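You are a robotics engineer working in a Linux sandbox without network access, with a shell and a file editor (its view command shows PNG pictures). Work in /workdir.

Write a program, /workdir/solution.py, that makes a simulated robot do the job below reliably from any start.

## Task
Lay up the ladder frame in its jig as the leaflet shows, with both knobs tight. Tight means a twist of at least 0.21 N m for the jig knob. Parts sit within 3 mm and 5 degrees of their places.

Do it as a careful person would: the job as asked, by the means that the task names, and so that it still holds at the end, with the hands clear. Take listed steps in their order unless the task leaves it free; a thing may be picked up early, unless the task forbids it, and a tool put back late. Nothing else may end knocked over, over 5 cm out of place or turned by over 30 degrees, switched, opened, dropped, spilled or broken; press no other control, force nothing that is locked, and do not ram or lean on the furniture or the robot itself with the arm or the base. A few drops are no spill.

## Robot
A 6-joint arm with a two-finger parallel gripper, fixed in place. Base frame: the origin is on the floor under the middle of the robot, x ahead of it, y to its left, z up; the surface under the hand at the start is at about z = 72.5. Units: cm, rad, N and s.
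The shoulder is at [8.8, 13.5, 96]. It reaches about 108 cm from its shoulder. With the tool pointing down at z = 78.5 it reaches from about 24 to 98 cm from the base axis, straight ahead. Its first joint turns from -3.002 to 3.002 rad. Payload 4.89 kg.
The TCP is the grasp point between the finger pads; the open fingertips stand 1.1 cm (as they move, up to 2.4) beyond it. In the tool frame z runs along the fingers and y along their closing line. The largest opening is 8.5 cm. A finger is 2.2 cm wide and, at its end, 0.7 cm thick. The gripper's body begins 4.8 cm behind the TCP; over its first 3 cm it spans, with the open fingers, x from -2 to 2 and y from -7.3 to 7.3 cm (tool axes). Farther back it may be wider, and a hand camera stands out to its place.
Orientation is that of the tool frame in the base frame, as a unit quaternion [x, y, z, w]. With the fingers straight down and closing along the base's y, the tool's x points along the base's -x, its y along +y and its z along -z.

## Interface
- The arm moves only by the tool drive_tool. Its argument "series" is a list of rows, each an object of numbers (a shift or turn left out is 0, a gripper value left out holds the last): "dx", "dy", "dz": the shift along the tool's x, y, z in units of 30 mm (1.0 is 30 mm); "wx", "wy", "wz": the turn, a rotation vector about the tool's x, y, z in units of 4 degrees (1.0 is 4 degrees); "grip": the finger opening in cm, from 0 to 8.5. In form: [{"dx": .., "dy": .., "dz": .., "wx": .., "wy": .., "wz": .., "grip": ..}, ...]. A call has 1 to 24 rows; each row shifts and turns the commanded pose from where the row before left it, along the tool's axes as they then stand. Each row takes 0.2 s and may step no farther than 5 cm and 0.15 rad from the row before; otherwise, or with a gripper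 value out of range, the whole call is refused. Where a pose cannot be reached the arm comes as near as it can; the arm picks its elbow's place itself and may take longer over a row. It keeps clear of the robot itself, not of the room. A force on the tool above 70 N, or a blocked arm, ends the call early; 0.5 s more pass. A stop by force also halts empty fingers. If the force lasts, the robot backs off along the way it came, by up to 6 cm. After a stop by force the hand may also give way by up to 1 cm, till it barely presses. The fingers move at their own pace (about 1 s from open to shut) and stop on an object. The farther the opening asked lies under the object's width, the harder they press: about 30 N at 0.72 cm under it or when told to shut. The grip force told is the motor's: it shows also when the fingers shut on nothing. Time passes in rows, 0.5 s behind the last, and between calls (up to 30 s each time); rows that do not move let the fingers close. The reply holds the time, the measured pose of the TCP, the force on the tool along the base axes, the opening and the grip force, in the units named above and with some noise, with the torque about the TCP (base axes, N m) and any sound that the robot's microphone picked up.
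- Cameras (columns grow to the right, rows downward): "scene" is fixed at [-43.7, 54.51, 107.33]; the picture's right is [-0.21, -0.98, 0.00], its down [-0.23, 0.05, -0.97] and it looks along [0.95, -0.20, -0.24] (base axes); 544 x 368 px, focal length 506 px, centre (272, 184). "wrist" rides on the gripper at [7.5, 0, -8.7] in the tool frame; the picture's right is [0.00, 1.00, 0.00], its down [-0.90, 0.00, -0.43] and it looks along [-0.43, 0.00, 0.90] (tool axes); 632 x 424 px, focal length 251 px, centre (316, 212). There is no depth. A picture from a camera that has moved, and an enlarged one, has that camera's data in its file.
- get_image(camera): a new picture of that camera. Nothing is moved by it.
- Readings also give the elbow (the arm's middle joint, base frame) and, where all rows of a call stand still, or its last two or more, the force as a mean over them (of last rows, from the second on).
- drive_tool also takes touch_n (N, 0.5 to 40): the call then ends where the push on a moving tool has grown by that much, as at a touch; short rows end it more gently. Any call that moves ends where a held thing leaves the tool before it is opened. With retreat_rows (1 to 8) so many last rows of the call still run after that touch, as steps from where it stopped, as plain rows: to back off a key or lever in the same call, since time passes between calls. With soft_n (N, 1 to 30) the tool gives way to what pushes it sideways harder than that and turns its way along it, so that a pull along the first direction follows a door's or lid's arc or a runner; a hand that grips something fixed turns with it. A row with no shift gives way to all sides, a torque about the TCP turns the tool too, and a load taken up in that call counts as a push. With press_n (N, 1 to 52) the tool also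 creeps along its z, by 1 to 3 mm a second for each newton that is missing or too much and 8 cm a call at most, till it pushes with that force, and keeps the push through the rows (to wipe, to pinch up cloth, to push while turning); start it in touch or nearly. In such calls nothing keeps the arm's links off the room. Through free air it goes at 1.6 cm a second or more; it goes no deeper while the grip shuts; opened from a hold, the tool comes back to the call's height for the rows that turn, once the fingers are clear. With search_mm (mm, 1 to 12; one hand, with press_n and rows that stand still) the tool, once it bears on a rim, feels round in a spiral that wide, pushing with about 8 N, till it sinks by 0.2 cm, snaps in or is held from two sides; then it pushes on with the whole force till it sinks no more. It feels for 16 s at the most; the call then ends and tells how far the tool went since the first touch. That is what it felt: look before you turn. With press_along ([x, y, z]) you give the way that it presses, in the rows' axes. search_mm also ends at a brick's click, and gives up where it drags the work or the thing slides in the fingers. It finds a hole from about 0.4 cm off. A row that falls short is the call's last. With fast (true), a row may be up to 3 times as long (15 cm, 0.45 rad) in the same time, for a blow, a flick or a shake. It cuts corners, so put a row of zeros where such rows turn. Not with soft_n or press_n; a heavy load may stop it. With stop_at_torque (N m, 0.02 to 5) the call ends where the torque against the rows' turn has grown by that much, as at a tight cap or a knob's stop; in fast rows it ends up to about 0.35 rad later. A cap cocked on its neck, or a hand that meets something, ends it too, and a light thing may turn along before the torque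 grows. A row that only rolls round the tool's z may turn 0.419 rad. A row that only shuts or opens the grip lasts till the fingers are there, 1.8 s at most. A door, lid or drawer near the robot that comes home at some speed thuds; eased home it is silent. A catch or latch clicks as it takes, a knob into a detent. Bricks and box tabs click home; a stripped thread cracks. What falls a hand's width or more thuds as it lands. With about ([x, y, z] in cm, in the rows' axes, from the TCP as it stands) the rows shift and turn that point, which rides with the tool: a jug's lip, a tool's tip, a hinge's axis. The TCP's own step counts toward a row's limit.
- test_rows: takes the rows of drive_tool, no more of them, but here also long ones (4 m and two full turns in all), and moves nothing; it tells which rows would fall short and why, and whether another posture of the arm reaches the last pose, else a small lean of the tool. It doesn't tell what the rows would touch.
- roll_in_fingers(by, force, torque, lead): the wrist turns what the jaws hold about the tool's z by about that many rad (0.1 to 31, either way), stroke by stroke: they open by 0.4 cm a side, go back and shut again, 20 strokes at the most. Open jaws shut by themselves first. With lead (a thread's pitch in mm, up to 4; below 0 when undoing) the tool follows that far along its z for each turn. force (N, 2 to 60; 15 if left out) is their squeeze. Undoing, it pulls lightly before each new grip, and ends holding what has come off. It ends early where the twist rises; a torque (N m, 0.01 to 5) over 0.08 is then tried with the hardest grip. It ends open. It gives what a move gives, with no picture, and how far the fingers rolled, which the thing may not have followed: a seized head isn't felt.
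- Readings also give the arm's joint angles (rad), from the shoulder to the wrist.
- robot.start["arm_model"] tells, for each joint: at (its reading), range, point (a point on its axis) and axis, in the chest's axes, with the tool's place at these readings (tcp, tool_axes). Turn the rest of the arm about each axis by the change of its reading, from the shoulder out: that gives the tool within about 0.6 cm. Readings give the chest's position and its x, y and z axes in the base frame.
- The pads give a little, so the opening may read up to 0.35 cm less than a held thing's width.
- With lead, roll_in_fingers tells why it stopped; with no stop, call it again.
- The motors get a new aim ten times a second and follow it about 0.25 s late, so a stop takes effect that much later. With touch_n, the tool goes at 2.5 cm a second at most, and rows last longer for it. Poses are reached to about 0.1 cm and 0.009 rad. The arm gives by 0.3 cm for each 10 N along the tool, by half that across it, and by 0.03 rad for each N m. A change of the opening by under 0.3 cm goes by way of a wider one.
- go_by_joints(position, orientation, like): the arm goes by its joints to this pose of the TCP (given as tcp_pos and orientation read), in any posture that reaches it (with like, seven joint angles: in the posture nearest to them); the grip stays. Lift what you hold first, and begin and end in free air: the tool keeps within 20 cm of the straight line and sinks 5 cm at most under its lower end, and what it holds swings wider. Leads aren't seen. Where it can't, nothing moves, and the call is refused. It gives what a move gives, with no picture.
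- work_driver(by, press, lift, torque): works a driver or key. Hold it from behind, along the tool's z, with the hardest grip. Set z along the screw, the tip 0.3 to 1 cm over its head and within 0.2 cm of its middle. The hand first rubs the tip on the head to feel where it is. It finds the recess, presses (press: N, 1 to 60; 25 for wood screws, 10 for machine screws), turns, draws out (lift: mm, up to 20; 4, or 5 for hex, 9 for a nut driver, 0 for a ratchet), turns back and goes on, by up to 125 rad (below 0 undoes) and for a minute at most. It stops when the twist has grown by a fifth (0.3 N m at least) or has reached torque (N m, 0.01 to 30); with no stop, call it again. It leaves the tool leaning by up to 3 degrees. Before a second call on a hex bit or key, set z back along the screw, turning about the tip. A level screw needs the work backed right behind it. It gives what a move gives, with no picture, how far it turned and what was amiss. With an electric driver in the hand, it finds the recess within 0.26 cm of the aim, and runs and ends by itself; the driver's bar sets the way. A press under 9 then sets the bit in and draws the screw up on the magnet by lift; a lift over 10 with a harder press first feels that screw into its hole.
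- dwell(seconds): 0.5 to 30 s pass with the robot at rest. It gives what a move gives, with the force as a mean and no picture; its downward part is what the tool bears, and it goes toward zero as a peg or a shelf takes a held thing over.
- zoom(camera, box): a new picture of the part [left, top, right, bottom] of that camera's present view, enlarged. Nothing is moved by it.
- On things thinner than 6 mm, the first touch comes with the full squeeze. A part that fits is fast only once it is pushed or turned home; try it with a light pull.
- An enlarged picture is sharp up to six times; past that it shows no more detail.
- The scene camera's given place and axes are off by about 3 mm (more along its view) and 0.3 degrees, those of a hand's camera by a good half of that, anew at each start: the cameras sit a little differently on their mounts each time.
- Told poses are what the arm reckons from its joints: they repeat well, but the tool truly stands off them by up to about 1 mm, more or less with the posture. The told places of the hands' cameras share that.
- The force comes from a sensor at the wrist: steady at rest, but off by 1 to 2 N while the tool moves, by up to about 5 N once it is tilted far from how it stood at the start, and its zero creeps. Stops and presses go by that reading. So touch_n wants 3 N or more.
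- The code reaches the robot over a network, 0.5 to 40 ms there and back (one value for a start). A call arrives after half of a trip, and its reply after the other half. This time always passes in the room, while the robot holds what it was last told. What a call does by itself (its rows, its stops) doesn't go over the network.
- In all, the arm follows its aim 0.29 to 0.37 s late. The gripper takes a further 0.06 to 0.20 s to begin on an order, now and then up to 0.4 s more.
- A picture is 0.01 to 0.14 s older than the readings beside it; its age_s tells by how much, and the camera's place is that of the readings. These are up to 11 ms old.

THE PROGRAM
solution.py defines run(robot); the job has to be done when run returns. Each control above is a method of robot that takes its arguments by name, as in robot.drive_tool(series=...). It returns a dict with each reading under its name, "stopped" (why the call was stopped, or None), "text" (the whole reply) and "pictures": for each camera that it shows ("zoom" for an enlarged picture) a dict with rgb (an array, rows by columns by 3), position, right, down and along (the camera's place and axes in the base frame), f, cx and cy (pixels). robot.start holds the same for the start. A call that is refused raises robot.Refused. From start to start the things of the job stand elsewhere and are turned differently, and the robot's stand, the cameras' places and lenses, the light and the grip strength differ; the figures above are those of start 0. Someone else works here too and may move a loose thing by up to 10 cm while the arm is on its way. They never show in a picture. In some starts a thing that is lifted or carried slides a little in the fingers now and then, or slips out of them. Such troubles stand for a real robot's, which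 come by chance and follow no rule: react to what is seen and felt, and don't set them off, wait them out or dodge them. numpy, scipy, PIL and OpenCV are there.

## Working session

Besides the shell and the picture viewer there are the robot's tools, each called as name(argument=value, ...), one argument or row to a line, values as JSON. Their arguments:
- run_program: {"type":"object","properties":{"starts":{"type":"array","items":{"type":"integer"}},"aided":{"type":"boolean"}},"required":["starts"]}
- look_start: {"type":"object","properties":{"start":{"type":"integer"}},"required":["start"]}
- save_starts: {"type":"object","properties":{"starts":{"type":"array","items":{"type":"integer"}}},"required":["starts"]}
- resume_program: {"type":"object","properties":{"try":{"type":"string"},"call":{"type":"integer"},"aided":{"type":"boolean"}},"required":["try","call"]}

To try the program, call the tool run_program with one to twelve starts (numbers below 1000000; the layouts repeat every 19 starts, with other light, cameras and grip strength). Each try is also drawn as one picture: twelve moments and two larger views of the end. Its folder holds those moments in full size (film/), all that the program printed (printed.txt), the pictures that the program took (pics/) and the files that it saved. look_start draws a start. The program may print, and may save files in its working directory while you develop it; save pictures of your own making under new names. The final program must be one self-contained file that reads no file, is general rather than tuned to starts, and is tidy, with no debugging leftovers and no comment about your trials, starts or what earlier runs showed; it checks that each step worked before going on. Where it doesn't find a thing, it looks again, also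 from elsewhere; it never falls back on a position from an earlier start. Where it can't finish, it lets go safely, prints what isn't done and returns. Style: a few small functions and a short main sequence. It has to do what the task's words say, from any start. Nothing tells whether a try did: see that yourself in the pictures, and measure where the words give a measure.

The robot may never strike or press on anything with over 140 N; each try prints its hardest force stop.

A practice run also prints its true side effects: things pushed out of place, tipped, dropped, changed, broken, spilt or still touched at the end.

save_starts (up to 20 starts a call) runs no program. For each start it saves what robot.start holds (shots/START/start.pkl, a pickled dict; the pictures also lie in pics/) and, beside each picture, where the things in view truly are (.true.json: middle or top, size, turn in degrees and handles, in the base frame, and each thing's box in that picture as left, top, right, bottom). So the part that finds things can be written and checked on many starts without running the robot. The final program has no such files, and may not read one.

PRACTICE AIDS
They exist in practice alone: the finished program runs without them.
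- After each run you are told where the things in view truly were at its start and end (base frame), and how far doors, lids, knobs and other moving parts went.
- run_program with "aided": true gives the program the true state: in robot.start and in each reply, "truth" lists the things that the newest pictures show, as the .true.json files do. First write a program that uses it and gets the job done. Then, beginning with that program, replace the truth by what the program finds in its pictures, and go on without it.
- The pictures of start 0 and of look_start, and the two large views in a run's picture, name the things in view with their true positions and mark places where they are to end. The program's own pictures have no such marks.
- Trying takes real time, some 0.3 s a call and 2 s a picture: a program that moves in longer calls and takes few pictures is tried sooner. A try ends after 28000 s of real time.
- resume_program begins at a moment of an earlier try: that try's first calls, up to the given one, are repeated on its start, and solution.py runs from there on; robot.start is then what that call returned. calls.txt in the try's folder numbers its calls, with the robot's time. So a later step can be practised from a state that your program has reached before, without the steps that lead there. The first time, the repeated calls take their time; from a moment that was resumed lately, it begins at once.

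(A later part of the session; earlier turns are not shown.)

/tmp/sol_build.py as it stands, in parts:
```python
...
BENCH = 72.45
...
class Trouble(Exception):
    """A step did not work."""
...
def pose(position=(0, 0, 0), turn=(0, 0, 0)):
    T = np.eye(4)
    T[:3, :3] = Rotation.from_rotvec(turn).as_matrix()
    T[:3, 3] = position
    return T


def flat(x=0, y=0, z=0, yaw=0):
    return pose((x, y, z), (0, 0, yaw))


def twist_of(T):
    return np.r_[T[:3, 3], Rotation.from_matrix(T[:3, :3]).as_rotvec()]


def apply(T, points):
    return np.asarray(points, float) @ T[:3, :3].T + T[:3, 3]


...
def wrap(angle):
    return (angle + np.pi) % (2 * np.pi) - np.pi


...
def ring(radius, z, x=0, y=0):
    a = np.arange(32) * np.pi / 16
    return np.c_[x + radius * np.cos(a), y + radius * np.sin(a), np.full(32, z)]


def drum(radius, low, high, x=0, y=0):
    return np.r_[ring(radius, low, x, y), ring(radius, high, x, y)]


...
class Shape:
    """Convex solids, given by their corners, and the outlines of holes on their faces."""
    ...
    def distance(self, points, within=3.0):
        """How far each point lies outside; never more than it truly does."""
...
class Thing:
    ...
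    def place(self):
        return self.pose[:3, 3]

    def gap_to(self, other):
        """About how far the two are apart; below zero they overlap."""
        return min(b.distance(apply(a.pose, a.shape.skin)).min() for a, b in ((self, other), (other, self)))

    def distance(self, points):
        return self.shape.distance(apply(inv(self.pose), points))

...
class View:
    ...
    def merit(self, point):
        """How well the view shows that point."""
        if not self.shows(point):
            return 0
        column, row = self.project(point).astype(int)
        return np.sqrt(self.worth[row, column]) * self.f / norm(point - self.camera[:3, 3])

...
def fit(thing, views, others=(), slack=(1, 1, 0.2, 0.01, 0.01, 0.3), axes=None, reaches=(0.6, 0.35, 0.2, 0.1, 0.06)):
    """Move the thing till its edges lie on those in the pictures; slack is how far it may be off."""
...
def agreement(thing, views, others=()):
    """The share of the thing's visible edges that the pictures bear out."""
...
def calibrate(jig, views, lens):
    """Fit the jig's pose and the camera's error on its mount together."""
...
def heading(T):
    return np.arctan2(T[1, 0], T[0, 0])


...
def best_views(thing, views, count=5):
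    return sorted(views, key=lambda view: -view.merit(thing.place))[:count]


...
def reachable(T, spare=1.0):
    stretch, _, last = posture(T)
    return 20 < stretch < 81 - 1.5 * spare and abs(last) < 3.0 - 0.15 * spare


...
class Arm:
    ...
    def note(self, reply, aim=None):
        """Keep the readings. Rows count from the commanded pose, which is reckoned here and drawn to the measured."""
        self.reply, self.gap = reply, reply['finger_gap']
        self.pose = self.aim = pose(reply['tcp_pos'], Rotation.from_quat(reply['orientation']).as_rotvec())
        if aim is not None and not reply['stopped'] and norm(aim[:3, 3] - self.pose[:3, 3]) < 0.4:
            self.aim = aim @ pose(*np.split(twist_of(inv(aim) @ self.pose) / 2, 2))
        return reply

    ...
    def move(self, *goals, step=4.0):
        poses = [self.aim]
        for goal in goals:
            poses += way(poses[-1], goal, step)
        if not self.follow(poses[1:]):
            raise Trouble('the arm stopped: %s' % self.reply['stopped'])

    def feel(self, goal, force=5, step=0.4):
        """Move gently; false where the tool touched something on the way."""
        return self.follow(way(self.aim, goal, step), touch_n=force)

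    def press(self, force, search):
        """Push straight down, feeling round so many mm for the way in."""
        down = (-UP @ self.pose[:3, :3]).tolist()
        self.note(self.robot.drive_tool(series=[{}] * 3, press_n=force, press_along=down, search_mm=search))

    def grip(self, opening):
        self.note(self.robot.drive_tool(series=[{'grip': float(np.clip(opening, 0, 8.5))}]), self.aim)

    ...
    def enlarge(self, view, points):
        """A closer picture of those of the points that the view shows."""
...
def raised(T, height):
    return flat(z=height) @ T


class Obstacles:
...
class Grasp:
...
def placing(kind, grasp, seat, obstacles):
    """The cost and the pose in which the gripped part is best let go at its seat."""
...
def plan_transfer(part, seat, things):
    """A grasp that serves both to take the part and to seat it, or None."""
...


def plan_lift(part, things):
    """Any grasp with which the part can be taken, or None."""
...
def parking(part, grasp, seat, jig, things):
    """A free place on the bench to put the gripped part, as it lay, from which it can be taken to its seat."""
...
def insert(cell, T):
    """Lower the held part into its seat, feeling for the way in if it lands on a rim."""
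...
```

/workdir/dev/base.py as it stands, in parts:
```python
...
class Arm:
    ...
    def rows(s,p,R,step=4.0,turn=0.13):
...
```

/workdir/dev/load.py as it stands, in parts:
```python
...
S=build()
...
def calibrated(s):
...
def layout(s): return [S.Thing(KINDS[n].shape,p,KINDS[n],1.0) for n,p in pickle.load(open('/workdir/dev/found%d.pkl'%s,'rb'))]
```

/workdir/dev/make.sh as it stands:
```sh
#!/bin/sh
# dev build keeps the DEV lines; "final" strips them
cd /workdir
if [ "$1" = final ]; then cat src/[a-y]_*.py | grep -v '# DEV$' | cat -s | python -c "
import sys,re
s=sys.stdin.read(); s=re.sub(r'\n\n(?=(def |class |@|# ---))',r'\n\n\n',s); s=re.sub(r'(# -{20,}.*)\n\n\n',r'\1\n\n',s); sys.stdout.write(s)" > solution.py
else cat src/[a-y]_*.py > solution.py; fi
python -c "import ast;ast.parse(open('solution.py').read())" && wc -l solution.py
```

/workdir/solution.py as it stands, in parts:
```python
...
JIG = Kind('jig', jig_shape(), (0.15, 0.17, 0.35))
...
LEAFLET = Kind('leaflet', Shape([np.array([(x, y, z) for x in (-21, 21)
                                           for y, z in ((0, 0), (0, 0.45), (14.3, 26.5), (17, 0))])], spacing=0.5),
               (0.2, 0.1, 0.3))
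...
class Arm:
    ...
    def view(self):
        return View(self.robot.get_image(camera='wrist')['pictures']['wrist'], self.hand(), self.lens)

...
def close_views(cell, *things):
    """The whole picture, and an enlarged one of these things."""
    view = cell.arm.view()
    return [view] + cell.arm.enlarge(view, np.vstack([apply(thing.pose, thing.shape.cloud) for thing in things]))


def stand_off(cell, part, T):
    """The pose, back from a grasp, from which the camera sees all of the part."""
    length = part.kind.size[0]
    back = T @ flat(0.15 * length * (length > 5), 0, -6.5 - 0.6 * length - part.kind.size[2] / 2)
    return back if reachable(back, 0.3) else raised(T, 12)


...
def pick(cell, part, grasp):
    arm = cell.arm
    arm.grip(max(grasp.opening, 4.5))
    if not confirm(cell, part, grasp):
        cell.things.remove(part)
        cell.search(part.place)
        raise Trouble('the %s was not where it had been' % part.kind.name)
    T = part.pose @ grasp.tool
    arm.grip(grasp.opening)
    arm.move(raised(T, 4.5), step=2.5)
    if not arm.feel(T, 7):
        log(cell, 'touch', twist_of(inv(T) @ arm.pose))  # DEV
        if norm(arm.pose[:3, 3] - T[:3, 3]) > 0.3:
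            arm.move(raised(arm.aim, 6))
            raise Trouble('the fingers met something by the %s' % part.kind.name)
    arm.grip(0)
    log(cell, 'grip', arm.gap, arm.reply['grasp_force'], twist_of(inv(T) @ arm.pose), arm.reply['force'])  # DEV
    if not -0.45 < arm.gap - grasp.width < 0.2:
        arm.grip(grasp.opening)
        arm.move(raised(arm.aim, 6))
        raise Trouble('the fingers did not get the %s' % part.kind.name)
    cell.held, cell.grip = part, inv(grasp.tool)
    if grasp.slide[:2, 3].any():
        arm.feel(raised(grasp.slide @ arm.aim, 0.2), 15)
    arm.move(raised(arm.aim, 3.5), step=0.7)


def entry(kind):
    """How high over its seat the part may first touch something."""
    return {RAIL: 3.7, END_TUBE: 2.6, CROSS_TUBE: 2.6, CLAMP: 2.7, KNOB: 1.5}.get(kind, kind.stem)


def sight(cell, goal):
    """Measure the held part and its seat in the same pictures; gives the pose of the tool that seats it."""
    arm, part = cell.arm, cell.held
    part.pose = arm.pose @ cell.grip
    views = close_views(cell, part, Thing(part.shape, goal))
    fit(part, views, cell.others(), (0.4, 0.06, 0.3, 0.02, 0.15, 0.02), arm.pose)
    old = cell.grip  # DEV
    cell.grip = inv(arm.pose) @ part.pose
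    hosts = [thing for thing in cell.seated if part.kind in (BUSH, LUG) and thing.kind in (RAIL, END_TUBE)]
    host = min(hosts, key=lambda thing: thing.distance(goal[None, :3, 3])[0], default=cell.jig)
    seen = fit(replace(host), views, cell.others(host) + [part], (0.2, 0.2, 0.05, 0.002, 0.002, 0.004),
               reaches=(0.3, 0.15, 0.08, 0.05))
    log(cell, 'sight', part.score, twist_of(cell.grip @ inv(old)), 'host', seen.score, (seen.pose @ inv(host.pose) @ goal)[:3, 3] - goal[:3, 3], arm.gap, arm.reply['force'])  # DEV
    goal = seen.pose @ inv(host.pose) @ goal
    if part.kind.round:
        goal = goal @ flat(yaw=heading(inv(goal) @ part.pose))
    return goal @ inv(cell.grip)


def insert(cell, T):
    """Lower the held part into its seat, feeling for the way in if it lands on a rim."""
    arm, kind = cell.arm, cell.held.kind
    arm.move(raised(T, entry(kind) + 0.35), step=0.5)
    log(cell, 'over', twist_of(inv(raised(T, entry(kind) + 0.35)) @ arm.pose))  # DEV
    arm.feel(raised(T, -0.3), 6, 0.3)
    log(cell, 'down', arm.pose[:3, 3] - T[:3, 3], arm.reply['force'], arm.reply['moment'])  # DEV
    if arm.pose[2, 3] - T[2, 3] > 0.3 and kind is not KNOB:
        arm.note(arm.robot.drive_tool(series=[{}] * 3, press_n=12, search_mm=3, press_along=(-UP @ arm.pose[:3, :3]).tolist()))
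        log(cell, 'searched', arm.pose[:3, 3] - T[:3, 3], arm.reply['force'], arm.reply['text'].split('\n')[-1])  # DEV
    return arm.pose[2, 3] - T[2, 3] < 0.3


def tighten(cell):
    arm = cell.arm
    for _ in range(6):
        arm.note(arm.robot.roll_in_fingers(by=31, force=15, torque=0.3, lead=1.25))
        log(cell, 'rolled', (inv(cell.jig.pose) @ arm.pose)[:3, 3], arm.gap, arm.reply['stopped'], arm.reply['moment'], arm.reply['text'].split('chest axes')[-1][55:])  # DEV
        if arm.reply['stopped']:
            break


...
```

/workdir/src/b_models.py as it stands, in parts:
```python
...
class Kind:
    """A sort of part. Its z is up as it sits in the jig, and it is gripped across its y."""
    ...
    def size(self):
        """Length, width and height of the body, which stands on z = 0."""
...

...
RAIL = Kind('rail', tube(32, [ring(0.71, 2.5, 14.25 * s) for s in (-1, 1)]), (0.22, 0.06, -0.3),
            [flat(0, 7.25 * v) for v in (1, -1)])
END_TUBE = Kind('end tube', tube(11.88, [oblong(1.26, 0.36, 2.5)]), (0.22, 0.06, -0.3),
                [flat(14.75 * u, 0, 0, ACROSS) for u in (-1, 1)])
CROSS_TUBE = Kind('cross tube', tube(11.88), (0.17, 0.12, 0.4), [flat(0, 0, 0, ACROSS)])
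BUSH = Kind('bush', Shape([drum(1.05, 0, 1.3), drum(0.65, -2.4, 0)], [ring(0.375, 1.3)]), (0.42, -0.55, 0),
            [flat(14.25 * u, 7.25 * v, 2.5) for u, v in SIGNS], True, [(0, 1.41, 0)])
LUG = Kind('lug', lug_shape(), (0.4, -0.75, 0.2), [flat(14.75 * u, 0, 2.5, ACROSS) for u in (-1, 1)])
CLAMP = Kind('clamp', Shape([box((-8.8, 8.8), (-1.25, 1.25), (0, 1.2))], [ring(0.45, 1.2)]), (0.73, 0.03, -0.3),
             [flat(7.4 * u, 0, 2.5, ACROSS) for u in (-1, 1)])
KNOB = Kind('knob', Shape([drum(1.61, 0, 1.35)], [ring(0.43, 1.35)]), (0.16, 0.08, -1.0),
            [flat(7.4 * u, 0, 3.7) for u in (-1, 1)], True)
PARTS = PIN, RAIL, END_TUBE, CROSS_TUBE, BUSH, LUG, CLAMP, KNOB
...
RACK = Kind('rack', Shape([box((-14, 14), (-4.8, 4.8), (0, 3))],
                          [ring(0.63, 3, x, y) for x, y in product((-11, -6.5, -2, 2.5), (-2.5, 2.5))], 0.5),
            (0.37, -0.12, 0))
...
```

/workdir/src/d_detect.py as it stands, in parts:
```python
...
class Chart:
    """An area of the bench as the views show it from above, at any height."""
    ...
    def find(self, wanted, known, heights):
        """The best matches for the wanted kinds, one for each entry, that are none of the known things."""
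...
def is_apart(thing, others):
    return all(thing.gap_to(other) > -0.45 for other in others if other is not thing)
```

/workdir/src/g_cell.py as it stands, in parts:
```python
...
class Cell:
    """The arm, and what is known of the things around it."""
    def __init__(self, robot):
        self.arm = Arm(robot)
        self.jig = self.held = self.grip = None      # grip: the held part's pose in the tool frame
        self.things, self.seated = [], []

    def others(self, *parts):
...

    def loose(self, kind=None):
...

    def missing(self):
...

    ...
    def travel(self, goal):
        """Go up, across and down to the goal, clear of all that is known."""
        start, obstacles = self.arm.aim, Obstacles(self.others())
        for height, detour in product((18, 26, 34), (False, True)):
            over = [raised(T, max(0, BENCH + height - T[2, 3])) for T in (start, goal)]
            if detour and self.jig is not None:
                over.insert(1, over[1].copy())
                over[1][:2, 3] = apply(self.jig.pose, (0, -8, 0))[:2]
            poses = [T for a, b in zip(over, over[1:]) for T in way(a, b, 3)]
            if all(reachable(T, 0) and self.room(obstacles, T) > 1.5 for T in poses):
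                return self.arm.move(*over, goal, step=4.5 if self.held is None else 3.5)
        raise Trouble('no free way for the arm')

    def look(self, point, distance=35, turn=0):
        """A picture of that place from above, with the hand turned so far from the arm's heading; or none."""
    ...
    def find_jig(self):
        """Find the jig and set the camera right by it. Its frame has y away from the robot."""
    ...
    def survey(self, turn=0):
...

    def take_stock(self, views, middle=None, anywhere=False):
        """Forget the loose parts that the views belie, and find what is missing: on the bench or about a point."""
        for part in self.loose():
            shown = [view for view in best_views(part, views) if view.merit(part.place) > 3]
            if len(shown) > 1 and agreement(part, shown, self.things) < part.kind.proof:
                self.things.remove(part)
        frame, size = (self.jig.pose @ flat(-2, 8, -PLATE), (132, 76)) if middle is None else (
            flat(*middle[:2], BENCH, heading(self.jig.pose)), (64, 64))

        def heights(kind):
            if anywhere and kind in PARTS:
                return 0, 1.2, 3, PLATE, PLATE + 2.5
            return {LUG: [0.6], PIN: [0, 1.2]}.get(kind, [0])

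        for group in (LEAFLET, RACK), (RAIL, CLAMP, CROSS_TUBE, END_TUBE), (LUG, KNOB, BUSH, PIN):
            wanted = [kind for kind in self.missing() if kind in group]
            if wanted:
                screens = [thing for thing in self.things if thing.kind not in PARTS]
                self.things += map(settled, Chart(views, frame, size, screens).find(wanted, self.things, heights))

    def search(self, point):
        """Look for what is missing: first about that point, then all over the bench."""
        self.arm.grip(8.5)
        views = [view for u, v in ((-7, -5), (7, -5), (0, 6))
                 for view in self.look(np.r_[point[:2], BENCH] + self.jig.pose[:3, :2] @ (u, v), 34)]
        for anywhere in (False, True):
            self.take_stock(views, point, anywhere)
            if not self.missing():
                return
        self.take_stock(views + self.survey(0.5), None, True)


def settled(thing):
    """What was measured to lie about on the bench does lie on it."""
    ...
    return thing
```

View /tmp/knobs.png

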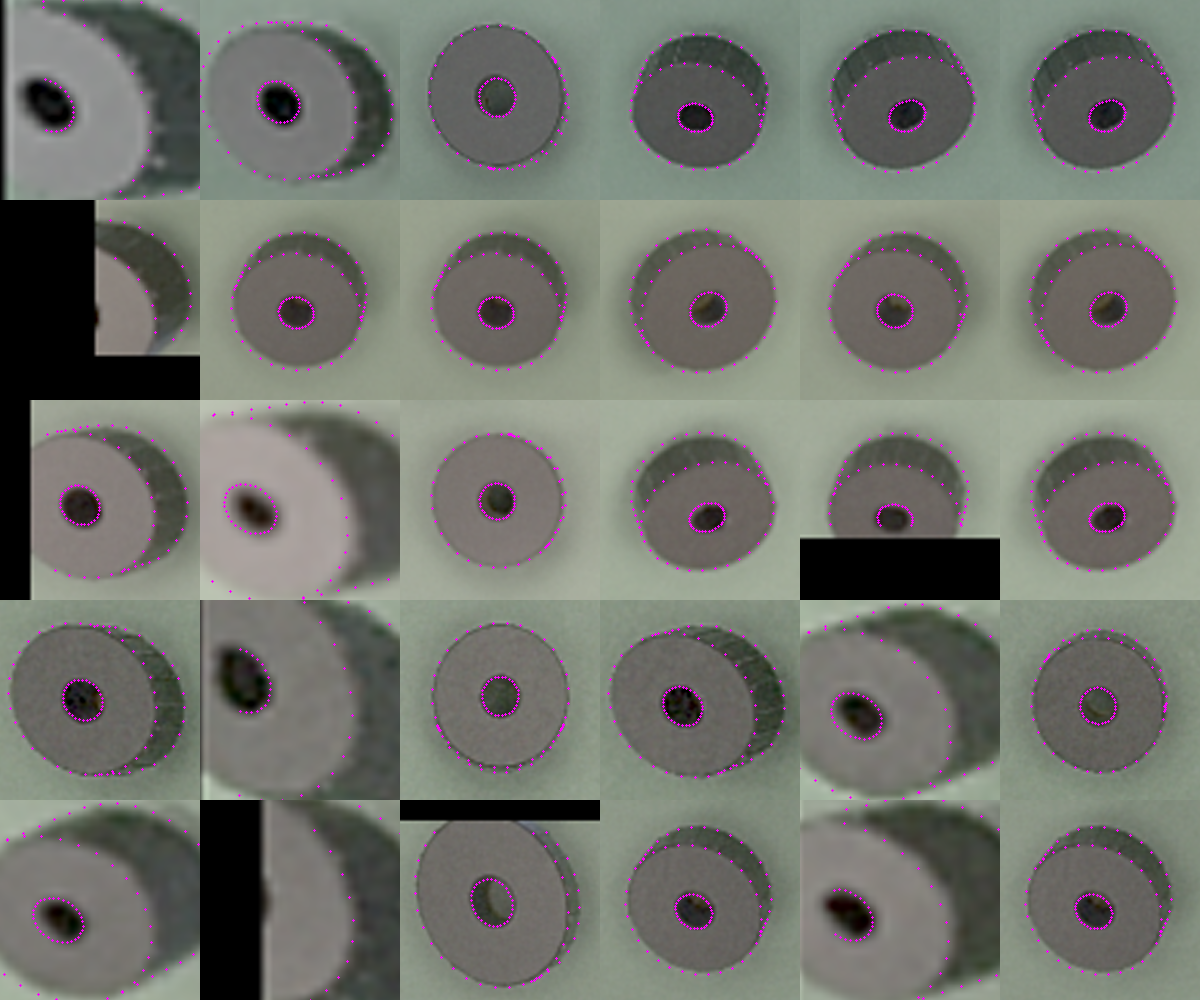

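```bash
cd /workdir; cat > /tmp/t12.py <<'EOF'
import sys,time,pickle; sys.path.insert(0,'/workdir/dev')
from load import *
data=[]
for s in range(0,19,2):
    views,lens,jig=calibrated(s)
    th=layout(s)
    for x in th:
        if x.kind is S.KNOB: data.append((x,S.best_views(x,views,9),th))
for R,H in ((1.6,1.35),(1.6,1.2),(1.6,1.3),(1.6,1.4),(1.6,1.5),(1.57,1.4),(1.63,1.4)):
    sh=S.Shape([S.drum(R,-H,0)],[S.ring(.43,0)]); zs=[];sc=[]
    for x,vs,th in data:
        t=S.Thing(sh,S.flat(x.place[0],x.place[1],S.BENCH+1.8),S.KNOB)
        S.fit(t,vs,[y for y in th if y is not x],(1,1,.3,.001,.001,.001),reaches=(.3,.2,.1,.06,.04))
        zs.append(t.place[2]-S.BENCH); sc.append(t.score)
    print(R,H,np.median(zs).round(3),np.std(zs).round(3),np.mean(sc).round(4))
EOF
python /tmp/t12.py
```

```text
1.6 1.35 1.789 0.059 0.9186
1.6 1.2 1.761 0.057 0.9138
1.6 1.3 1.775 0.057 0.9176
1.6 1.4 1.792 0.062 0.9182
1.6 1.5 1.791 0.066 0.9163
1.57 1.4 1.793 0.054 0.9207
1.63 1.4 1.78 0.075 0.9133
```

```bash
cd /workdir; python - <<'EOF'
p='src/b_models.py'; s=open(p).read()
s=s.replace("""KNOB = Kind('knob', Shape([drum(1.61, 0, 1.35)], [ring(0.43, 1.35)]), (0.16, 0.08, -1.0),
            [flat(7.4 * u, 0, 3.7) for u in (-1, 1)], True)""","""KNOB = Kind('knob', Shape([drum(1.59, 0, 1.4), drum(0.8, -0.4, 0)], [ring(0.43, 1.4)]), (0.16, 0.08, -1.0),
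            [flat(7.4 * u, 0, 4.1) for u in (-1, 1)], True)""")
open(p,'w').write(s)
p='src/d_detect.py'; s=open(p).read()
s=s.replace("""    return all(thing.gap_to(other) > -0.45 for other in others if other is not thing)""",
"""    return all(thing.gap_to(other) > (-0.45 if other.kind is not thing.kind else -0.2) for other in others if other is not thing)""")
open(p,'w').write(s)

p='src/g_cell.py'; s=open(p).read()
s=s.replace('''        start, obstacles = self.arm.aim, Obstacles(self.others())
        for height, detour in product((18, 26, 34), (False, True)):
            over = [raised(T, max(0, BENCH + height - T[2, 3])) for T in (start, goal)]
''','''        start, obstacles = self.arm.aim, Obstacles(self.others())
        lowest = 18 if self.held is None else 8.5 + norm(apply(self.grip, (0, 0, -self.held.kind.stem)))
        for height, detour in product(lowest + np.array([0, 3, 8, 16, 24]), (False, True)):
            over = [raised(T, max(0, BENCH + height - T[2, 3])) for T in (start, goal)]
''')
s=s.replace('''        """Forget the loose parts that the views belie, and find what is missing: on the bench or about a point."""
        for part in self.loose():
            shown = [view for view in best_views(part, views) if view.merit(part.place) > 3]
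            if len(shown) > 1 and agreement(part, shown, self.things) < part.kind.proof:
                self.things.remove(part)
''','''        """Forget the loose things that the views belie, and find what is missing: on the bench or about a point."""
        for thing in self.others(self.jig, *self.seated):
            shown = [view for view in best_views(thing, views) if view.merit(thing.place) > 3]
            if len(shown) > 1 and agreement(thing, shown, self.things) < thing.kind.proof:
                print('  forget', thing.kind.name, agreement(thing, shown, self.things))  # DEV
                self.things.remove(thing)
''')
s=s.replace('''                self.things += map(settled, Chart(views, frame, size, screens).find(wanted, self.things, heights))
''','''                count = len(self.things)  # DEV
                self.things += map(settled, Chart(views, frame, size, screens).find(wanted, self.things, heights))
                if middle is not None or anywhere: print('  wanted', [k.name for k in wanted], 'found', [(t.kind.name, round(t.score, 2), twist_of(inv(self.jig.pose) @ t.pose).round(2)) for t in self.things[count:]])  # DEV
''')
open(p,'w').write(s)
EOF
cat > src/h_job.py <<'EOF'


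# ---------------------------------------------------------------- handling the parts

def log(cell, *words):  # DEV
    print('%4.0f' % cell.arm.reply['time_s'], *[np.round(w, 2) if isinstance(w, (float, np.ndarray)) else w for w in words], flush=True)  # DEV


def said(cell):  # DEV
    return cell.arm.reply['text'].split('chest axes')[-1][55:].replace('\n', ' | ')  # DEV


def close_views(cell, *things):
    """The whole picture, and an enlarged one of these things."""
    view = cell.arm.view()
    return [view] + cell.arm.enlarge(view, np.vstack([apply(thing.pose, thing.shape.cloud) for thing in things]))


def stand_off(part, T):
    """The pose, back from a grasp, from which the camera sees all of the part."""
    length = part.kind.size[0]
    back = T @ flat(0.15 * length * (length > 5), 0, -6.5 - 0.6 * length - part.kind.size[2] / 2)
    return back if reachable(back, 0.3) else raised(T, 12)


def confirm(cell, part, grasp):
    """Measure the part anew from before its grasp."""
    cell.travel(stand_off(part, part.pose @ grasp.tool))
    seen = fit(replace(part), close_views(cell, part), cell.others(part), (0.6, 0.6, 0.05, 0.01, 0.01, 0.15))
    log(cell, 'seen', part.kind.name, seen.score, twist_of(inv(part.pose) @ seen.pose), 'grasp', grasp.cost, twist_of(inv(cell.jig.pose) @ part.pose @ grasp.tool))  # DEV
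    if seen.score < part.kind.proof:
        cell.things.remove(part)
        raise Trouble('the %s is not where it was' % part.kind.name)
    if part.kind.round and part.pose[2, 2] > 0.9:
        seen.pose = seen.pose @ flat(yaw=heading(part.pose) - heading(seen.pose))
    part.pose = seen.pose


def pick(cell, part, grasp):
    """Grip the part and lift it free."""
    arm, cell.spot = cell.arm, part.place.copy()
    arm.grip(max(grasp.opening, 4.5))
    confirm(cell, part, grasp)
    T = part.pose @ grasp.tool
    arm.grip(grasp.opening)
    arm.move(raised(T, 4.5), step=2.5)
    if not arm.feel(T, 7) and norm(arm.pose[:3, 3] - T[:3, 3]) > 0.3:
        log(cell, 'touch', twist_of(inv(T) @ arm.pose))  # DEV
        raise Trouble('the fingers met something by the %s' % part.kind.name)
    arm.grip(0)
    log(cell, 'grip', arm.gap, arm.reply['grasp_force'], twist_of(inv(T) @ arm.pose), arm.reply['force'], arm.reply['moment'])  # DEV
    if not -0.45 < arm.gap - grasp.width < 0.2:
        arm.grip(grasp.opening)
        raise Trouble('the fingers did not get the %s' % part.kind.name)
    cell.held, cell.grip, cell.origin = part, inv(grasp.tool), part.pose
    if grasp.slide[:2, 3].any():
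        arm.feel(raised(grasp.slide @ arm.aim, 0.2), 15)
    arm.move(raised(arm.aim, 3.5), step=0.7)


def entry(kind):
    """How high over its seat the part may first touch something."""
    return {RAIL: 3.7, END_TUBE: 2.6, CROSS_TUBE: 2.6, CLAMP: 2.7, KNOB: 1.5}.get(kind, kind.stem)


def measure_grip(cell, views):
    """Find how the held part sits in the fingers; it may have slid."""
    arm, part, tries = cell.arm, cell.held, []
    for tilt, shift in product((0, -0.25, 0.25), (0, 0.8)):
        guess = replace(part, pose=arm.pose @ pose((0, 0, shift), (0, tilt, 0)) @ cell.grip)
        tries.append(fit(guess, views, cell.others(), (0.4, 0.06, 0.3, 0.02, 0.15, 0.02), arm.pose))
        if guess.score > 0.66:
            break
    best = max(tries, key=lambda thing: thing.score)
    log(cell, 'in hand', np.array([t.score for t in tries]), twist_of(inv(arm.pose) @ best.pose @ inv(cell.grip)), arm.gap, arm.reply['force'], arm.reply['moment'])  # DEV
    if best.score < 0.8 * part.kind.proof:
        raise Trouble('the %s is not seen in the fingers' % part.kind.name)
    part.pose, cell.grip = best.pose, inv(arm.pose) @ best.pose


def sight(cell, goal):
    """Measure the held part and its seat in the same pictures; gives the pose of the tool that seats it."""
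    part = cell.held
    part.pose = cell.arm.pose @ cell.grip
    views = close_views(cell, part, Thing(part.shape, goal))
    measure_grip(cell, views)
    hosts = [thing for thing in cell.things if part.kind in (BUSH, LUG) and thing.kind in (RAIL, END_TUBE, RACK)]
    host = min(hosts, key=lambda thing: thing.distance(goal[None, :3, 3])[0], default=cell.jig)
    seen = fit(replace(host), views, cell.others(host) + [part], (0.2, 0.2, 0.05, 0.002, 0.002, 0.004),
               reaches=(0.3, 0.15, 0.08, 0.05))
    log(cell, 'host', seen.score, (seen.pose @ inv(host.pose) @ goal)[:3, 3] - goal[:3, 3])  # DEV
    goal = seen.pose @ inv(host.pose) @ goal
    if part.kind.round:
        goal = goal @ flat(yaw=heading(inv(goal) @ part.pose))
    return goal @ inv(cell.grip)


def insert(cell, goal):
    """Lower the held part to the goal, feeling for the way in if it lands on a rim."""
    arm, kind = cell.arm, cell.held.kind
    cell.travel(raised(goal @ inv(cell.grip), entry(kind) + 2))
    T = sight(cell, goal)
    for _ in range(4):
        arm.move(raised(T, entry(kind) + 0.6), step=0.5)
        T = sight(cell, goal)
        arm.move(raised(T, entry(kind) + 0.35), step=0.5)
        arm.feel(raised(T, -0.3), 6, 0.3)
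        log(cell, 'down', arm.pose[:3, 3] - T[:3, 3], arm.reply['force'], arm.reply['moment'])  # DEV
        if arm.pose[2, 3] - T[2, 3] > 0.25 and kind is not KNOB:
            arm.press(12, 3)
            log(cell, 'searched', arm.pose[:3, 3] - T[:3, 3], arm.reply['force'], said(cell))  # DEV
        if arm.pose[2, 3] - T[2, 3] < 0.3 or kind is KNOB:
            return
        arm.move(raised(arm.aim, T[2, 3] + entry(kind) + 0.6 - arm.aim[2, 3]), step=0.5)
    raise Trouble('the %s does not go in' % kind.name)


def tighten(cell):
    arm = cell.arm
    for _ in range(6):
        arm.note(arm.robot.roll_in_fingers(by=31, force=15, torque=0.3, lead=1.25))
        log(cell, 'rolled', twist_of(inv(cell.jig.pose) @ arm.pose), arm.gap, arm.reply['stopped'], arm.reply['moment'], said(cell))  # DEV
        if arm.reply['stopped']:
            break


def release(cell, width):
    arm, part = cell.arm, cell.held
    part.pose, cell.held = arm.pose @ cell.grip, None
    arm.grip(width + 0.9)
    arm.move(raised(arm.aim, 4), step=1)


def set_down(cell, goal, width):
    """Put the held part on the bench."""
    arm = cell.arm
    cell.travel(raised(goal @ inv(cell.grip), 3))
    cell.held.pose = arm.pose @ cell.grip
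    measure_grip(cell, close_views(cell, cell.held))
    T = goal @ inv(cell.grip)
    arm.move(raised(T, 1), step=0.7)
    arm.feel(raised(T, -0.3), 5, 0.2)
    log(cell, 'parked', twist_of(inv(cell.jig.pose) @ goal), arm.pose[:3, 3] - T[:3, 3], arm.reply['force'])  # DEV
    part = cell.held
    release(cell, width)
    settled(part)


def misfit(part, seat):
    """How far the part is from its seat, as a share of what is allowed."""
    offset = twist_of(inv(seat) @ part.pose)
    yaw = 0 if part.kind.round else wrap(2 * heading(inv(seat) @ part.pose)) / 2
    return max(norm(offset[:3]) / 0.3, np.hypot(np.arccos(min(1, part.pose[2, 2])), yaw) / np.radians(5))


def check_seat(cell, part, seat):
    """Look whether the part sits where it belongs; in doubt, from more sides."""
    cell.arm.grip(4.5)
    cell.travel(stand_off(part, cell.arm.aim @ flat(z=4)))
    views = close_views(cell, part)
    for turn in (1.3, -1.3, None):
        fit(part, views, cell.others(), (0.3, 0.3, 0.3, 0.03, 0.03, 0.05))
        log(cell, 'PLACED', part.kind.name, part.score, misfit(part, seat), twist_of(inv(seat) @ part.pose))  # DEV
        if part.score > part.kind.proof and misfit(part, seat) < (0.75 if turn else 0.95):
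            return cell.seated.append(part)
        if turn:
            for view in cell.look(part.place, 20 + part.kind.size[0] / 3, turn):
                views += [view] + cell.arm.enlarge(view, apply(part.pose, part.shape.cloud))
    raise Trouble('the %s does not sit right' % part.kind.name)


def make_way(cell, kind, seat):
    """Move a part of that kind, or one that blocks it, to a free place."""
    parts = cell.loose(kind)
    blockers = [other for part in parts for other in sorted(cell.loose(), key=part.gap_to)
                if other is not part and part.gap_to(other) < 3 and plan_lift(part, cell.others(other))]
    for part in parts + blockers:
        grasp = plan_lift(part, cell.things)
        if grasp:
            goal = parking(part, grasp, seat if part in parts else None, cell.jig, cell.things)
            pick(cell, part, grasp)
            return set_down(cell, goal, grasp.width)
    for part in parts:
        cell.things.remove(part)
    raise Trouble('no %s can be gripped' % kind.name)


def transfer(cell, kind, seat):
    """Bring a part of that kind to the seat; false if a part had to be moved aside first."""
    plans = [(part, plan_transfer(part, seat, cell.things)) for part in cell.loose(kind)]
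    plans = [(part, grasp) for part, grasp in plans if grasp]
    if not plans:
        make_way(cell, kind, seat)
        return False
    part, grasp = min(plans, key=lambda plan: plan[1].cost)
    pick(cell, part, grasp)
    insert(cell, placing(kind, grasp, seat, Obstacles(cell.others()))[1])
    if kind is KNOB:
        tighten(cell)
    cell.spot = seat[:3, 3]
    release(cell, grasp.width)
    check_seat(cell, part, seat)
    return True


def recover(cell):
    """After a failed step: empty the hand, and find again what has moved."""
    arm, part = cell.arm, cell.held
    if part is not None and (arm.gap < 0.3 or 'left' in str(arm.reply['stopped'])):
        cell.things.remove(part)
        cell.held, cell.spot = None, arm.pose[:3, 3]
    arm.move(raised(arm.aim, 5), step=1)
    if cell.held is not None:
        width = arm.gap + 0.1
        if part.kind is LUG:
            insert(cell, cell.origin)
            release(cell, width)
        else:
            part.pose = cell.origin
            set_down(cell, parking(part, Grasp(inv(cell.grip), width, 0), None, cell.jig, cell.things), width)
        cell.spot = part.place
    cell.search(cell.spot)


def install(cell, kind, seat):
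    """Seat one part, starting anew whenever a step fails."""
    failed = False
    for _ in range(12):
        try:
            if failed:
                recover(cell)
            failed = False
            if transfer(cell, kind, seat):
                return
        except Trouble as trouble:
            log(cell, 'TROUBLE', cell.arm.gap, cell.arm.pose[:3, 3], said(cell))  # DEV
            print('Trying again: %s.' % trouble)
            failed = True
    raise Trouble('a %s could not be seated' % kind.name)


def run(robot):
    np.set_printoptions(suppress=True, linewidth=200)  # DEV
    cell = Cell(robot)
    if robot.start['time_s'] > 0 and cell.arm.gap < 8: cell.arm.grip(cell.arm.gap + 0.9); cell.arm.move(raised(cell.arm.aim, 5))  # DEV
    views = cell.find_jig() + cell.survey()
    calibrate(cell.jig, views, cell.arm.lens)
    cell.spot = cell.jig.place
    done = resumed(cell, views) if robot.start['time_s'] > 0 else []  # DEV
    cell.take_stock(views)
    log(cell, 'missing', [k.name for k in cell.missing()], twist_of(cell.jig.pose), twist_of(cell.arm.lens))  # DEV
    for kind in PARTS:
        for seat in kind.seats:
            if id(seat) in done: continue  # DEV
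            install(cell, kind, cell.jig.pose @ seat)
    cell.travel(raised(cell.arm.aim, 15))
    log(cell, 'ALL DONE')  # DEV


def resumed(cell, views):  # DEV
    done = []  # DEV
    for kind in PARTS:  # DEV
        for seat in kind.seats:  # DEV
            t = Thing(kind.shape, cell.jig.pose @ seat, kind)  # DEV
            fit(t, best_views(t, views), cell.things, (0.1, 0.1, 0.05, 0.005, 0.005, 0.01), reaches=(0.2, 0.1))  # DEV
            print('resumed', kind.name, round(t.score, 2))  # DEV
            if t.score < kind.proof + 0.1: return done  # DEV
            cell.things.append(t); cell.seated.append(t); done.append(id(seat))  # DEV
    return done  # DEV
EOF
python - <<'EOF'
p='/workdir/src/g_cell.py'; s=open(p).read()
s=s.replace("""        self.jig = self.held = self.grip = None      # grip: the held part's pose in the tool frame
        self.things, self.seated = [], []""","""        self.jig, self.things, self.seated = None, [], []
        self.held = self.grip = self.origin = None      # the held part, its pose in the tool frame and where it lay
        self.spot = None                                # where the last step took place""")
open(p,'w').write(s)
EOF
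sh dev/make.sh
```

```text
1204 solution.py
```

resume_program(
  try="012_start1",
  call=365,
)

```text
start 1: the program crashed; ended at 534 s after 14 calls; force stops 0; side effects: none; picture: runs/013_start1/film.png
truly, at the start (base frame, cm): jig pin middle [82.7, 13.5, 75.2], turned -9.0 degrees; flanged bush middle [76.7, 37.1, 74.3], turned 23.0 degrees; jig pin middle [46.9, 16.9, 76.4], turned -4.0 degrees; flanged bush middle [52.7, 17.5, 74.3], turned -62.0 degrees; jig pin middle [45.4, 12.6, 75.2], turned 75.0 degrees; flanged bush middle [74.4, 17.2, 74.3], turned 133.0 degrees; jig pin middle [61.3, 0.9, 75.2], turned -34.0 degrees; flanged bush middle [89.2, 28.4, 74.3], turned 19.0 degrees; side rail middle [29.7, 55.9, 73.7], turned 45.0 degrees; slotted end tube middle [9.8, 63.3, 73.7], turned 34.0 degrees; lifting lug middle [71.1, 24.4, 76.2], turned -45.0 degrees; bridge clamp middle [28.5, 36.3, 73.1], turned -39.0 degrees; side rail middle [27.8, 63.6, 73.7], turned 52.0 degrees; slotted end tube middle [25.2, 84.3, 73.7], turned -129.0 degrees; lifting lug middle [74.2, 27.6, 76.2], turned -45.0 degrees; bridge clamp middle [42.4, 21.6, 73.1], turned -44.0 degrees
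truly, at the end (base frame, cm): jig pin middle [48.9, 26.0, 77.0], turned 6.0 degrees; flanged bush middle [42.7, 55.8, 78.1], turned 143.0 degrees; jig pin middle [46.6, 55.3, 77.0], turned 11.0 degrees; flanged bush middle [63.0, 35.7, 78.1], turned 84.0 degrees; jig pin middle [62.4, 39.5, 77.0], turned 105.0 degrees; flanged bush middle [32.5, 45.5, 78.1], turned -47.0 degrees; jig pin middle [33.0, 41.8, 77.0], turned 23.0 degrees; flanged bush middle [52.7, 25.4, 78.1], turned 20.0 degrees; side rail middle [42.6, 35.4, 77.3], turned -45.0 degrees; slotted end tube middle [37.2, 51.0, 77.3], turned 45.0 degrees; lifting lug middle [37.2, 51.0, 79.3], turned 45.0 degrees; bridge clamp middle [28.5, 36.3, 73.1], turned -39.0 degrees; side rail middle [52.9, 45.8, 77.3], turned -45.0 degrees; slotted end tube middle [58.1, 30.2, 77.3], turned -135.0 degrees; lifting lug middle [75.9, 27.5, 76.2], turned -46.0 degrees; bridge clamp middle [42.4, 21.6, 73.1], turned -44.0 degrees
Traceback (most recent call last):
  File "solution.py", line 1181, in run
    views = cell.find_jig() + cell.survey()
            ~~~~~~~~~~~~~^^
  File "solution.py", line 890, in find_jig
    raise Trouble('the jig is not to be seen')
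<run_path>.Trouble: the jig is not to be seen
```

```bash
cd /workdir; head -3 runs/012_start1/printed.txt; python - <<'EOF'
p='/workdir/src/h_job.py'; s=open(p).read()
i=s.index('def run(robot):')
s=s[:i]+'''def run(robot):
    np.set_printoptions(suppress=True, linewidth=200)  # DEV
    cell = Cell(robot)
    if not restore(cell):  # DEV
        cell.explore()
    log(cell, 'missing', [k.name for k in cell.missing()], twist_of(cell.jig.pose), twist_of(cell.arm.lens))  # DEV
    for kind in PARTS:
        for seat in kind.seats:
            if any(t.kind is kind and norm(t.place - apply(cell.jig.pose, seat[:3, 3])) < 1 for t in cell.seated): continue  # DEV
            install(cell, kind, cell.jig.pose @ seat)
    cell.travel(raised(cell.arm.aim, 15))
    log(cell, 'ALL DONE')  # DEV


STATE = None  # DEV
def save(cell):  # DEV
    import pickle  # DEV
    pickle.dump((cell.arm.lens.tolist(), [(t.kind.name, t.pose.tolist(), t in cell.seated) for t in cell.things]), open('state_%06.1f.pkl' % cell.arm.reply['time_s'], 'wb'))  # DEV
def restore(cell):  # DEV
    if STATE is None or cell.arm.reply['time_s'] < 1: return False  # DEV
    kinds = {k.name: k for k in PARTS + (JIG, RACK, LEAFLET)}  # DEV
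    cell.arm.lens[:] = STATE[0]  # DEV
    cell.things = [Thing(kinds[n].shape, np.array(T), kinds[n], 1.0) for n, T, _ in STATE[1]]  # DEV
    cell.seated = [t for t, row in zip(cell.things, STATE[1]) if row[2]]  # DEV
    cell.jig = cell.things[0]; cell.spot = cell.jig.place  # DEV
    return True  # DEV
'''
s=s.replace('''    failed = False
    for _ in range(12):''','''    failed = False
    save(cell)  # DEV
    for _ in range(12):''')
open(p,'w').write(s)
p='/workdir/src/g_cell.py'; s=open(p).read()
s=s.replace('''    def search(self, point):''','''    def explore(self):
        views = self.find_jig() + self.survey()
        calibrate(self.jig, views, self.arm.lens)
        self.take_stock(views)
        self.spot = self.jig.place

    def search(self, point):''')
open(p,'w').write(s)
EOF
cat > dev/resume.py <<'EOF'
"""usage: resume.py TRY TIME  -> builds solution.py with the state saved last before TIME and prints the call to resume from"""
import sys,glob,pickle,os
d='/workdir/runs/'+sys.argv[1]; t=float(sys.argv[2])
files=sorted(glob.glob(d+'/**/state_*.pkl',recursive=True),key=os.path.basename)
f=[x for x in files if float(x[-10:-4])<=t][-1]; t=float(f[-10:-4])
os.system('sh /workdir/dev/make.sh')
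s=open('/workdir/solution.py').read().replace('STATE = None','STATE = %r'%(pickle.load(open(f,'rb')),))
open('/workdir/solution.py','w').write(s)
calls=[l.split() for l in open(d+'/calls.txt') if l[0].isdigit()]
print('state',t,'call',[c for c in calls if abs(float(c[1])-t)<.11 and c[3] not in('get_image','zoom')][-1])
EOF
python - <<'EOF'
import sys,pickle; sys.path.insert(0,'/workdir/dev')
from load import *
import re
line=open('/workdir/runs/012_start1/printed.txt').readline()
print(line)
EOF
```

```text
  45 missing [] [47.65 40.6  76.04 -0.    0.   -0.79] [-0.18  0.01 -0.3   0.    0.   -0.  ]
  60 seen pin 0.72 [0.   0.02 0.   0.01 0.   0.03]
  67 grip 1.99 43.7 [ 0.04 -0.04 -0.05  0.   -0.    0.  ] [0.1, 0.0, 0.1]
  45 missing [] [47.65 40.6  76.04 -0.    0.   -0.79] [-0.18  0.01 -0.3   0.    0.   -0.  ]
```

```bash
cd /workdir; python - <<'EOF'
import sys,pickle; sys.path.insert(0,'/workdir/dev')
from load import *
J,lens=pickle.load(open('dev/calib.pkl','rb'))[1]
print(S.twist_of(J),S.twist_of(lens))
th=layout(1); rows=[]
for t in th:
    if t.kind in (S.JIG,S.RACK,S.LEAFLET,S.CLAMP): rows.append((t.kind.name,S.settled(t).pose.tolist() if t.kind is not S.JIG else t.pose.tolist(),False))
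    if t.kind is S.KNOB: t.pose[2,3]=S.BENCH+.4; rows.append(('knob',t.pose.tolist(),False))
    if t.kind is S.LUG and t.place[0]>73: rows.append(('lug',t.pose.tolist(),False))
for k in S.PARTS[:6]:
    for seat in k.seats[:1 if k is S.LUG else 9]: rows.append((k.name,(J@seat).tolist(),True))
pickle.dump((lens.tolist(),rows),open('runs/012_start1/state_0509.4.pkl','wb'))
EOF
python dev/resume.py 012_start1 510
```

```text
[47.67  40.602 76.037 -0.001  0.    -0.786] [-0.167  0.038 -0.3    0.001 -0.    -0.003]
1209 solution.py
state 509.4 call ['365', '509.4', 's', 'drive_tool']
```

resume_program(
  try="012_start1",
  call=365,
)

```text
start 1: the program crashed; ended at 1337 s after 545 calls; force stops 0; side effects: none; picture: runs/014_start1/film.png
truly, at the start (base frame, cm): jig pin middle [82.7, 13.5, 75.2], turned -9.0 degrees; flanged bush middle [76.7, 37.1, 74.3], turned 23.0 degrees; jig pin middle [46.9, 16.9, 76.4], turned -4.0 degrees; flanged bush middle [52.7, 17.5, 74.3], turned -62.0 degrees; jig pin middle [45.4, 12.6, 75.2], turned 75.0 degrees; flanged bush middle [74.4, 17.2, 74.3], turned 133.0 degrees; jig pin middle [61.3, 0.9, 75.2], turned -34.0 degrees; flanged bush middle [89.2, 28.4, 74.3], turned 19.0 degrees; side rail middle [29.7, 55.9, 73.7], turned 45.0 degrees; slotted end tube middle [9.8, 63.3, 73.7], turned 34.0 degrees; lifting lug middle [71.1, 24.4, 76.2], turned -45.0 degrees; bridge clamp middle [28.5, 36.3, 73.1], turned -39.0 degrees; side rail middle [27.8, 63.6, 73.7], turned 52.0 degrees; slotted end tube middle [25.2, 84.3, 73.7], turned -129.0 degrees; lifting lug middle [74.2, 27.6, 76.2], turned -45.0 degrees; bridge clamp middle [42.4, 21.6, 73.1], turned -44.0 degrees
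truly, at the end (base frame, cm): jig pin middle [48.9, 26.0, 77.0], turned 6.0 degrees; flanged bush middle [42.7, 55.8, 78.1], turned 143.0 degrees; jig pin middle [46.6, 55.3, 77.0], turned 11.0 degrees; flanged bush middle [63.0, 35.7, 78.1], turned 84.0 degrees; jig pin middle [62.4, 39.5, 77.0], turned 105.0 degrees; flanged bush middle [32.5, 45.5, 78.1], turned -47.0 degrees; jig pin middle [33.0, 41.8, 77.0], turned 23.0 degrees; flanged bush middle [52.7, 25.4, 78.1], turned 20.0 degrees; side rail middle [42.6, 35.4, 77.3], turned -45.0 degrees; slotted end tube middle [37.2, 51.0, 77.3], turned 45.0 degrees; lifting lug middle [37.2, 51.0, 79.3], turned 45.0 degrees; bridge clamp middle [53.0, 35.4, 79.2], turned 45.0 degrees; side rail middle [52.9, 45.8, 77.3], turned -45.0 degrees; slotted end tube middle [58.1, 30.3, 77.3], turned -135.0 degrees; lifting lug middle [58.2, 30.3, 79.3], turned 45.0 degrees; bridge clamp middle [42.6, 45.9, 79.2], turned 45.0 degrees
 at the wrist rose to the torque asked for
 914 PLACED knob 0.86 0.14 [-0.02  0.02 -0.03 -0.    0.01  1.17]
 914 TROUBLE 4.52 [42.52 45.89 92.11] 
Trying again: no knob can be gripped.
  wanted ['knob'] found []
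  wanted ['knob'] found []
  wanted ['knob'] found []
 950 TROUBLE 8.5 [38.63 33.71 98.34] 1.0]]
Trying again: no knob can be gripped.
  wanted ['knob'] found []
  wanted ['knob'] found []
  wanted ['knob'] found []
 990 TROUBLE 8.5 [38.59 33.79 98.43] 1.0]]
Trying again: no knob can be gripped.
  wanted ['knob'] found []
  wanted ['knob'] found []
  wanted ['knob'] found []
1028 TROUBLE 8.5 [38.62 33.81 98.39] 1.0]]
Trying again: no knob can be gripped.
  wanted ['knob'] found []
  wanted ['knob'] found []
  wanted ['knob'] found []
1067 TROUBLE 8.5 [38.67 33.74 98.37] 1.0]]
Trying again: no knob can be gripped.
  wanted ['knob'] found []
  wanted ['knob'] found []
  wanted ['knob'] found []
1105 TROUBLE 8.5 [38.66 33.78 98.35] 1.0]]
Trying again: no knob can be gripped.
  wanted ['knob'] found []
  wanted ['knob'] found []
  wanted ['knob'] found []
1146 TROUBLE 8.5 [38.66 33.76 98.38] 1.0]]
Trying again: no knob can be gripped.
  wanted ['knob'] found []
  wanted ['knob'] found []
  wanted ['knob'] found []
1185 TROUBLE 8.5 [38.62 33.84 98.42] 1.0]]
Trying again: no knob can be gripped.
  wanted ['knob'] found []
  wanted ['knob'] found []
  wanted ['knob'] found []
1223 TROUBLE 8.5 [38.55 33.73 98.43] 1.0]]
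Trying again: no knob can be gripped.
  wanted ['knob'] found []
  wanted ['knob'] found []
  wanted ['knob'] found []
1261 TROUBLE 8.5 [38.59 33.74 98.35] 1.0]]
Trying again: no knob can be gripped.
  wanted ['knob'] found []
  wanted ['knob'] found []
  wanted ['knob'] found []
1299 TROUBLE 8.5 [38.6  33.8  98.35] 1.0]]
Trying again: no knob can be gripped.
  wanted ['knob'] found []
  wanted ['knob'] found []
  wanted ['knob'] found []
1337 TROUBLE 8.5 [38.62 33.78 98.35] 1.0]]
Trying again: no knob can be gripped.
Traceback (most recent call last):
  File "solution.py", line 1193, in run
    install(cell, kind, cell.jig.pose @ seat)
    ~~~~~~~^^^^^^^^^^^^^^^^^^^^^^^^^^^^^^^^^^
  File "solution.py", line 1181, in install
    raise Trouble('a %s could not be seated' % kind.name)
<run_path>.Trouble: a knob could not be seated
```

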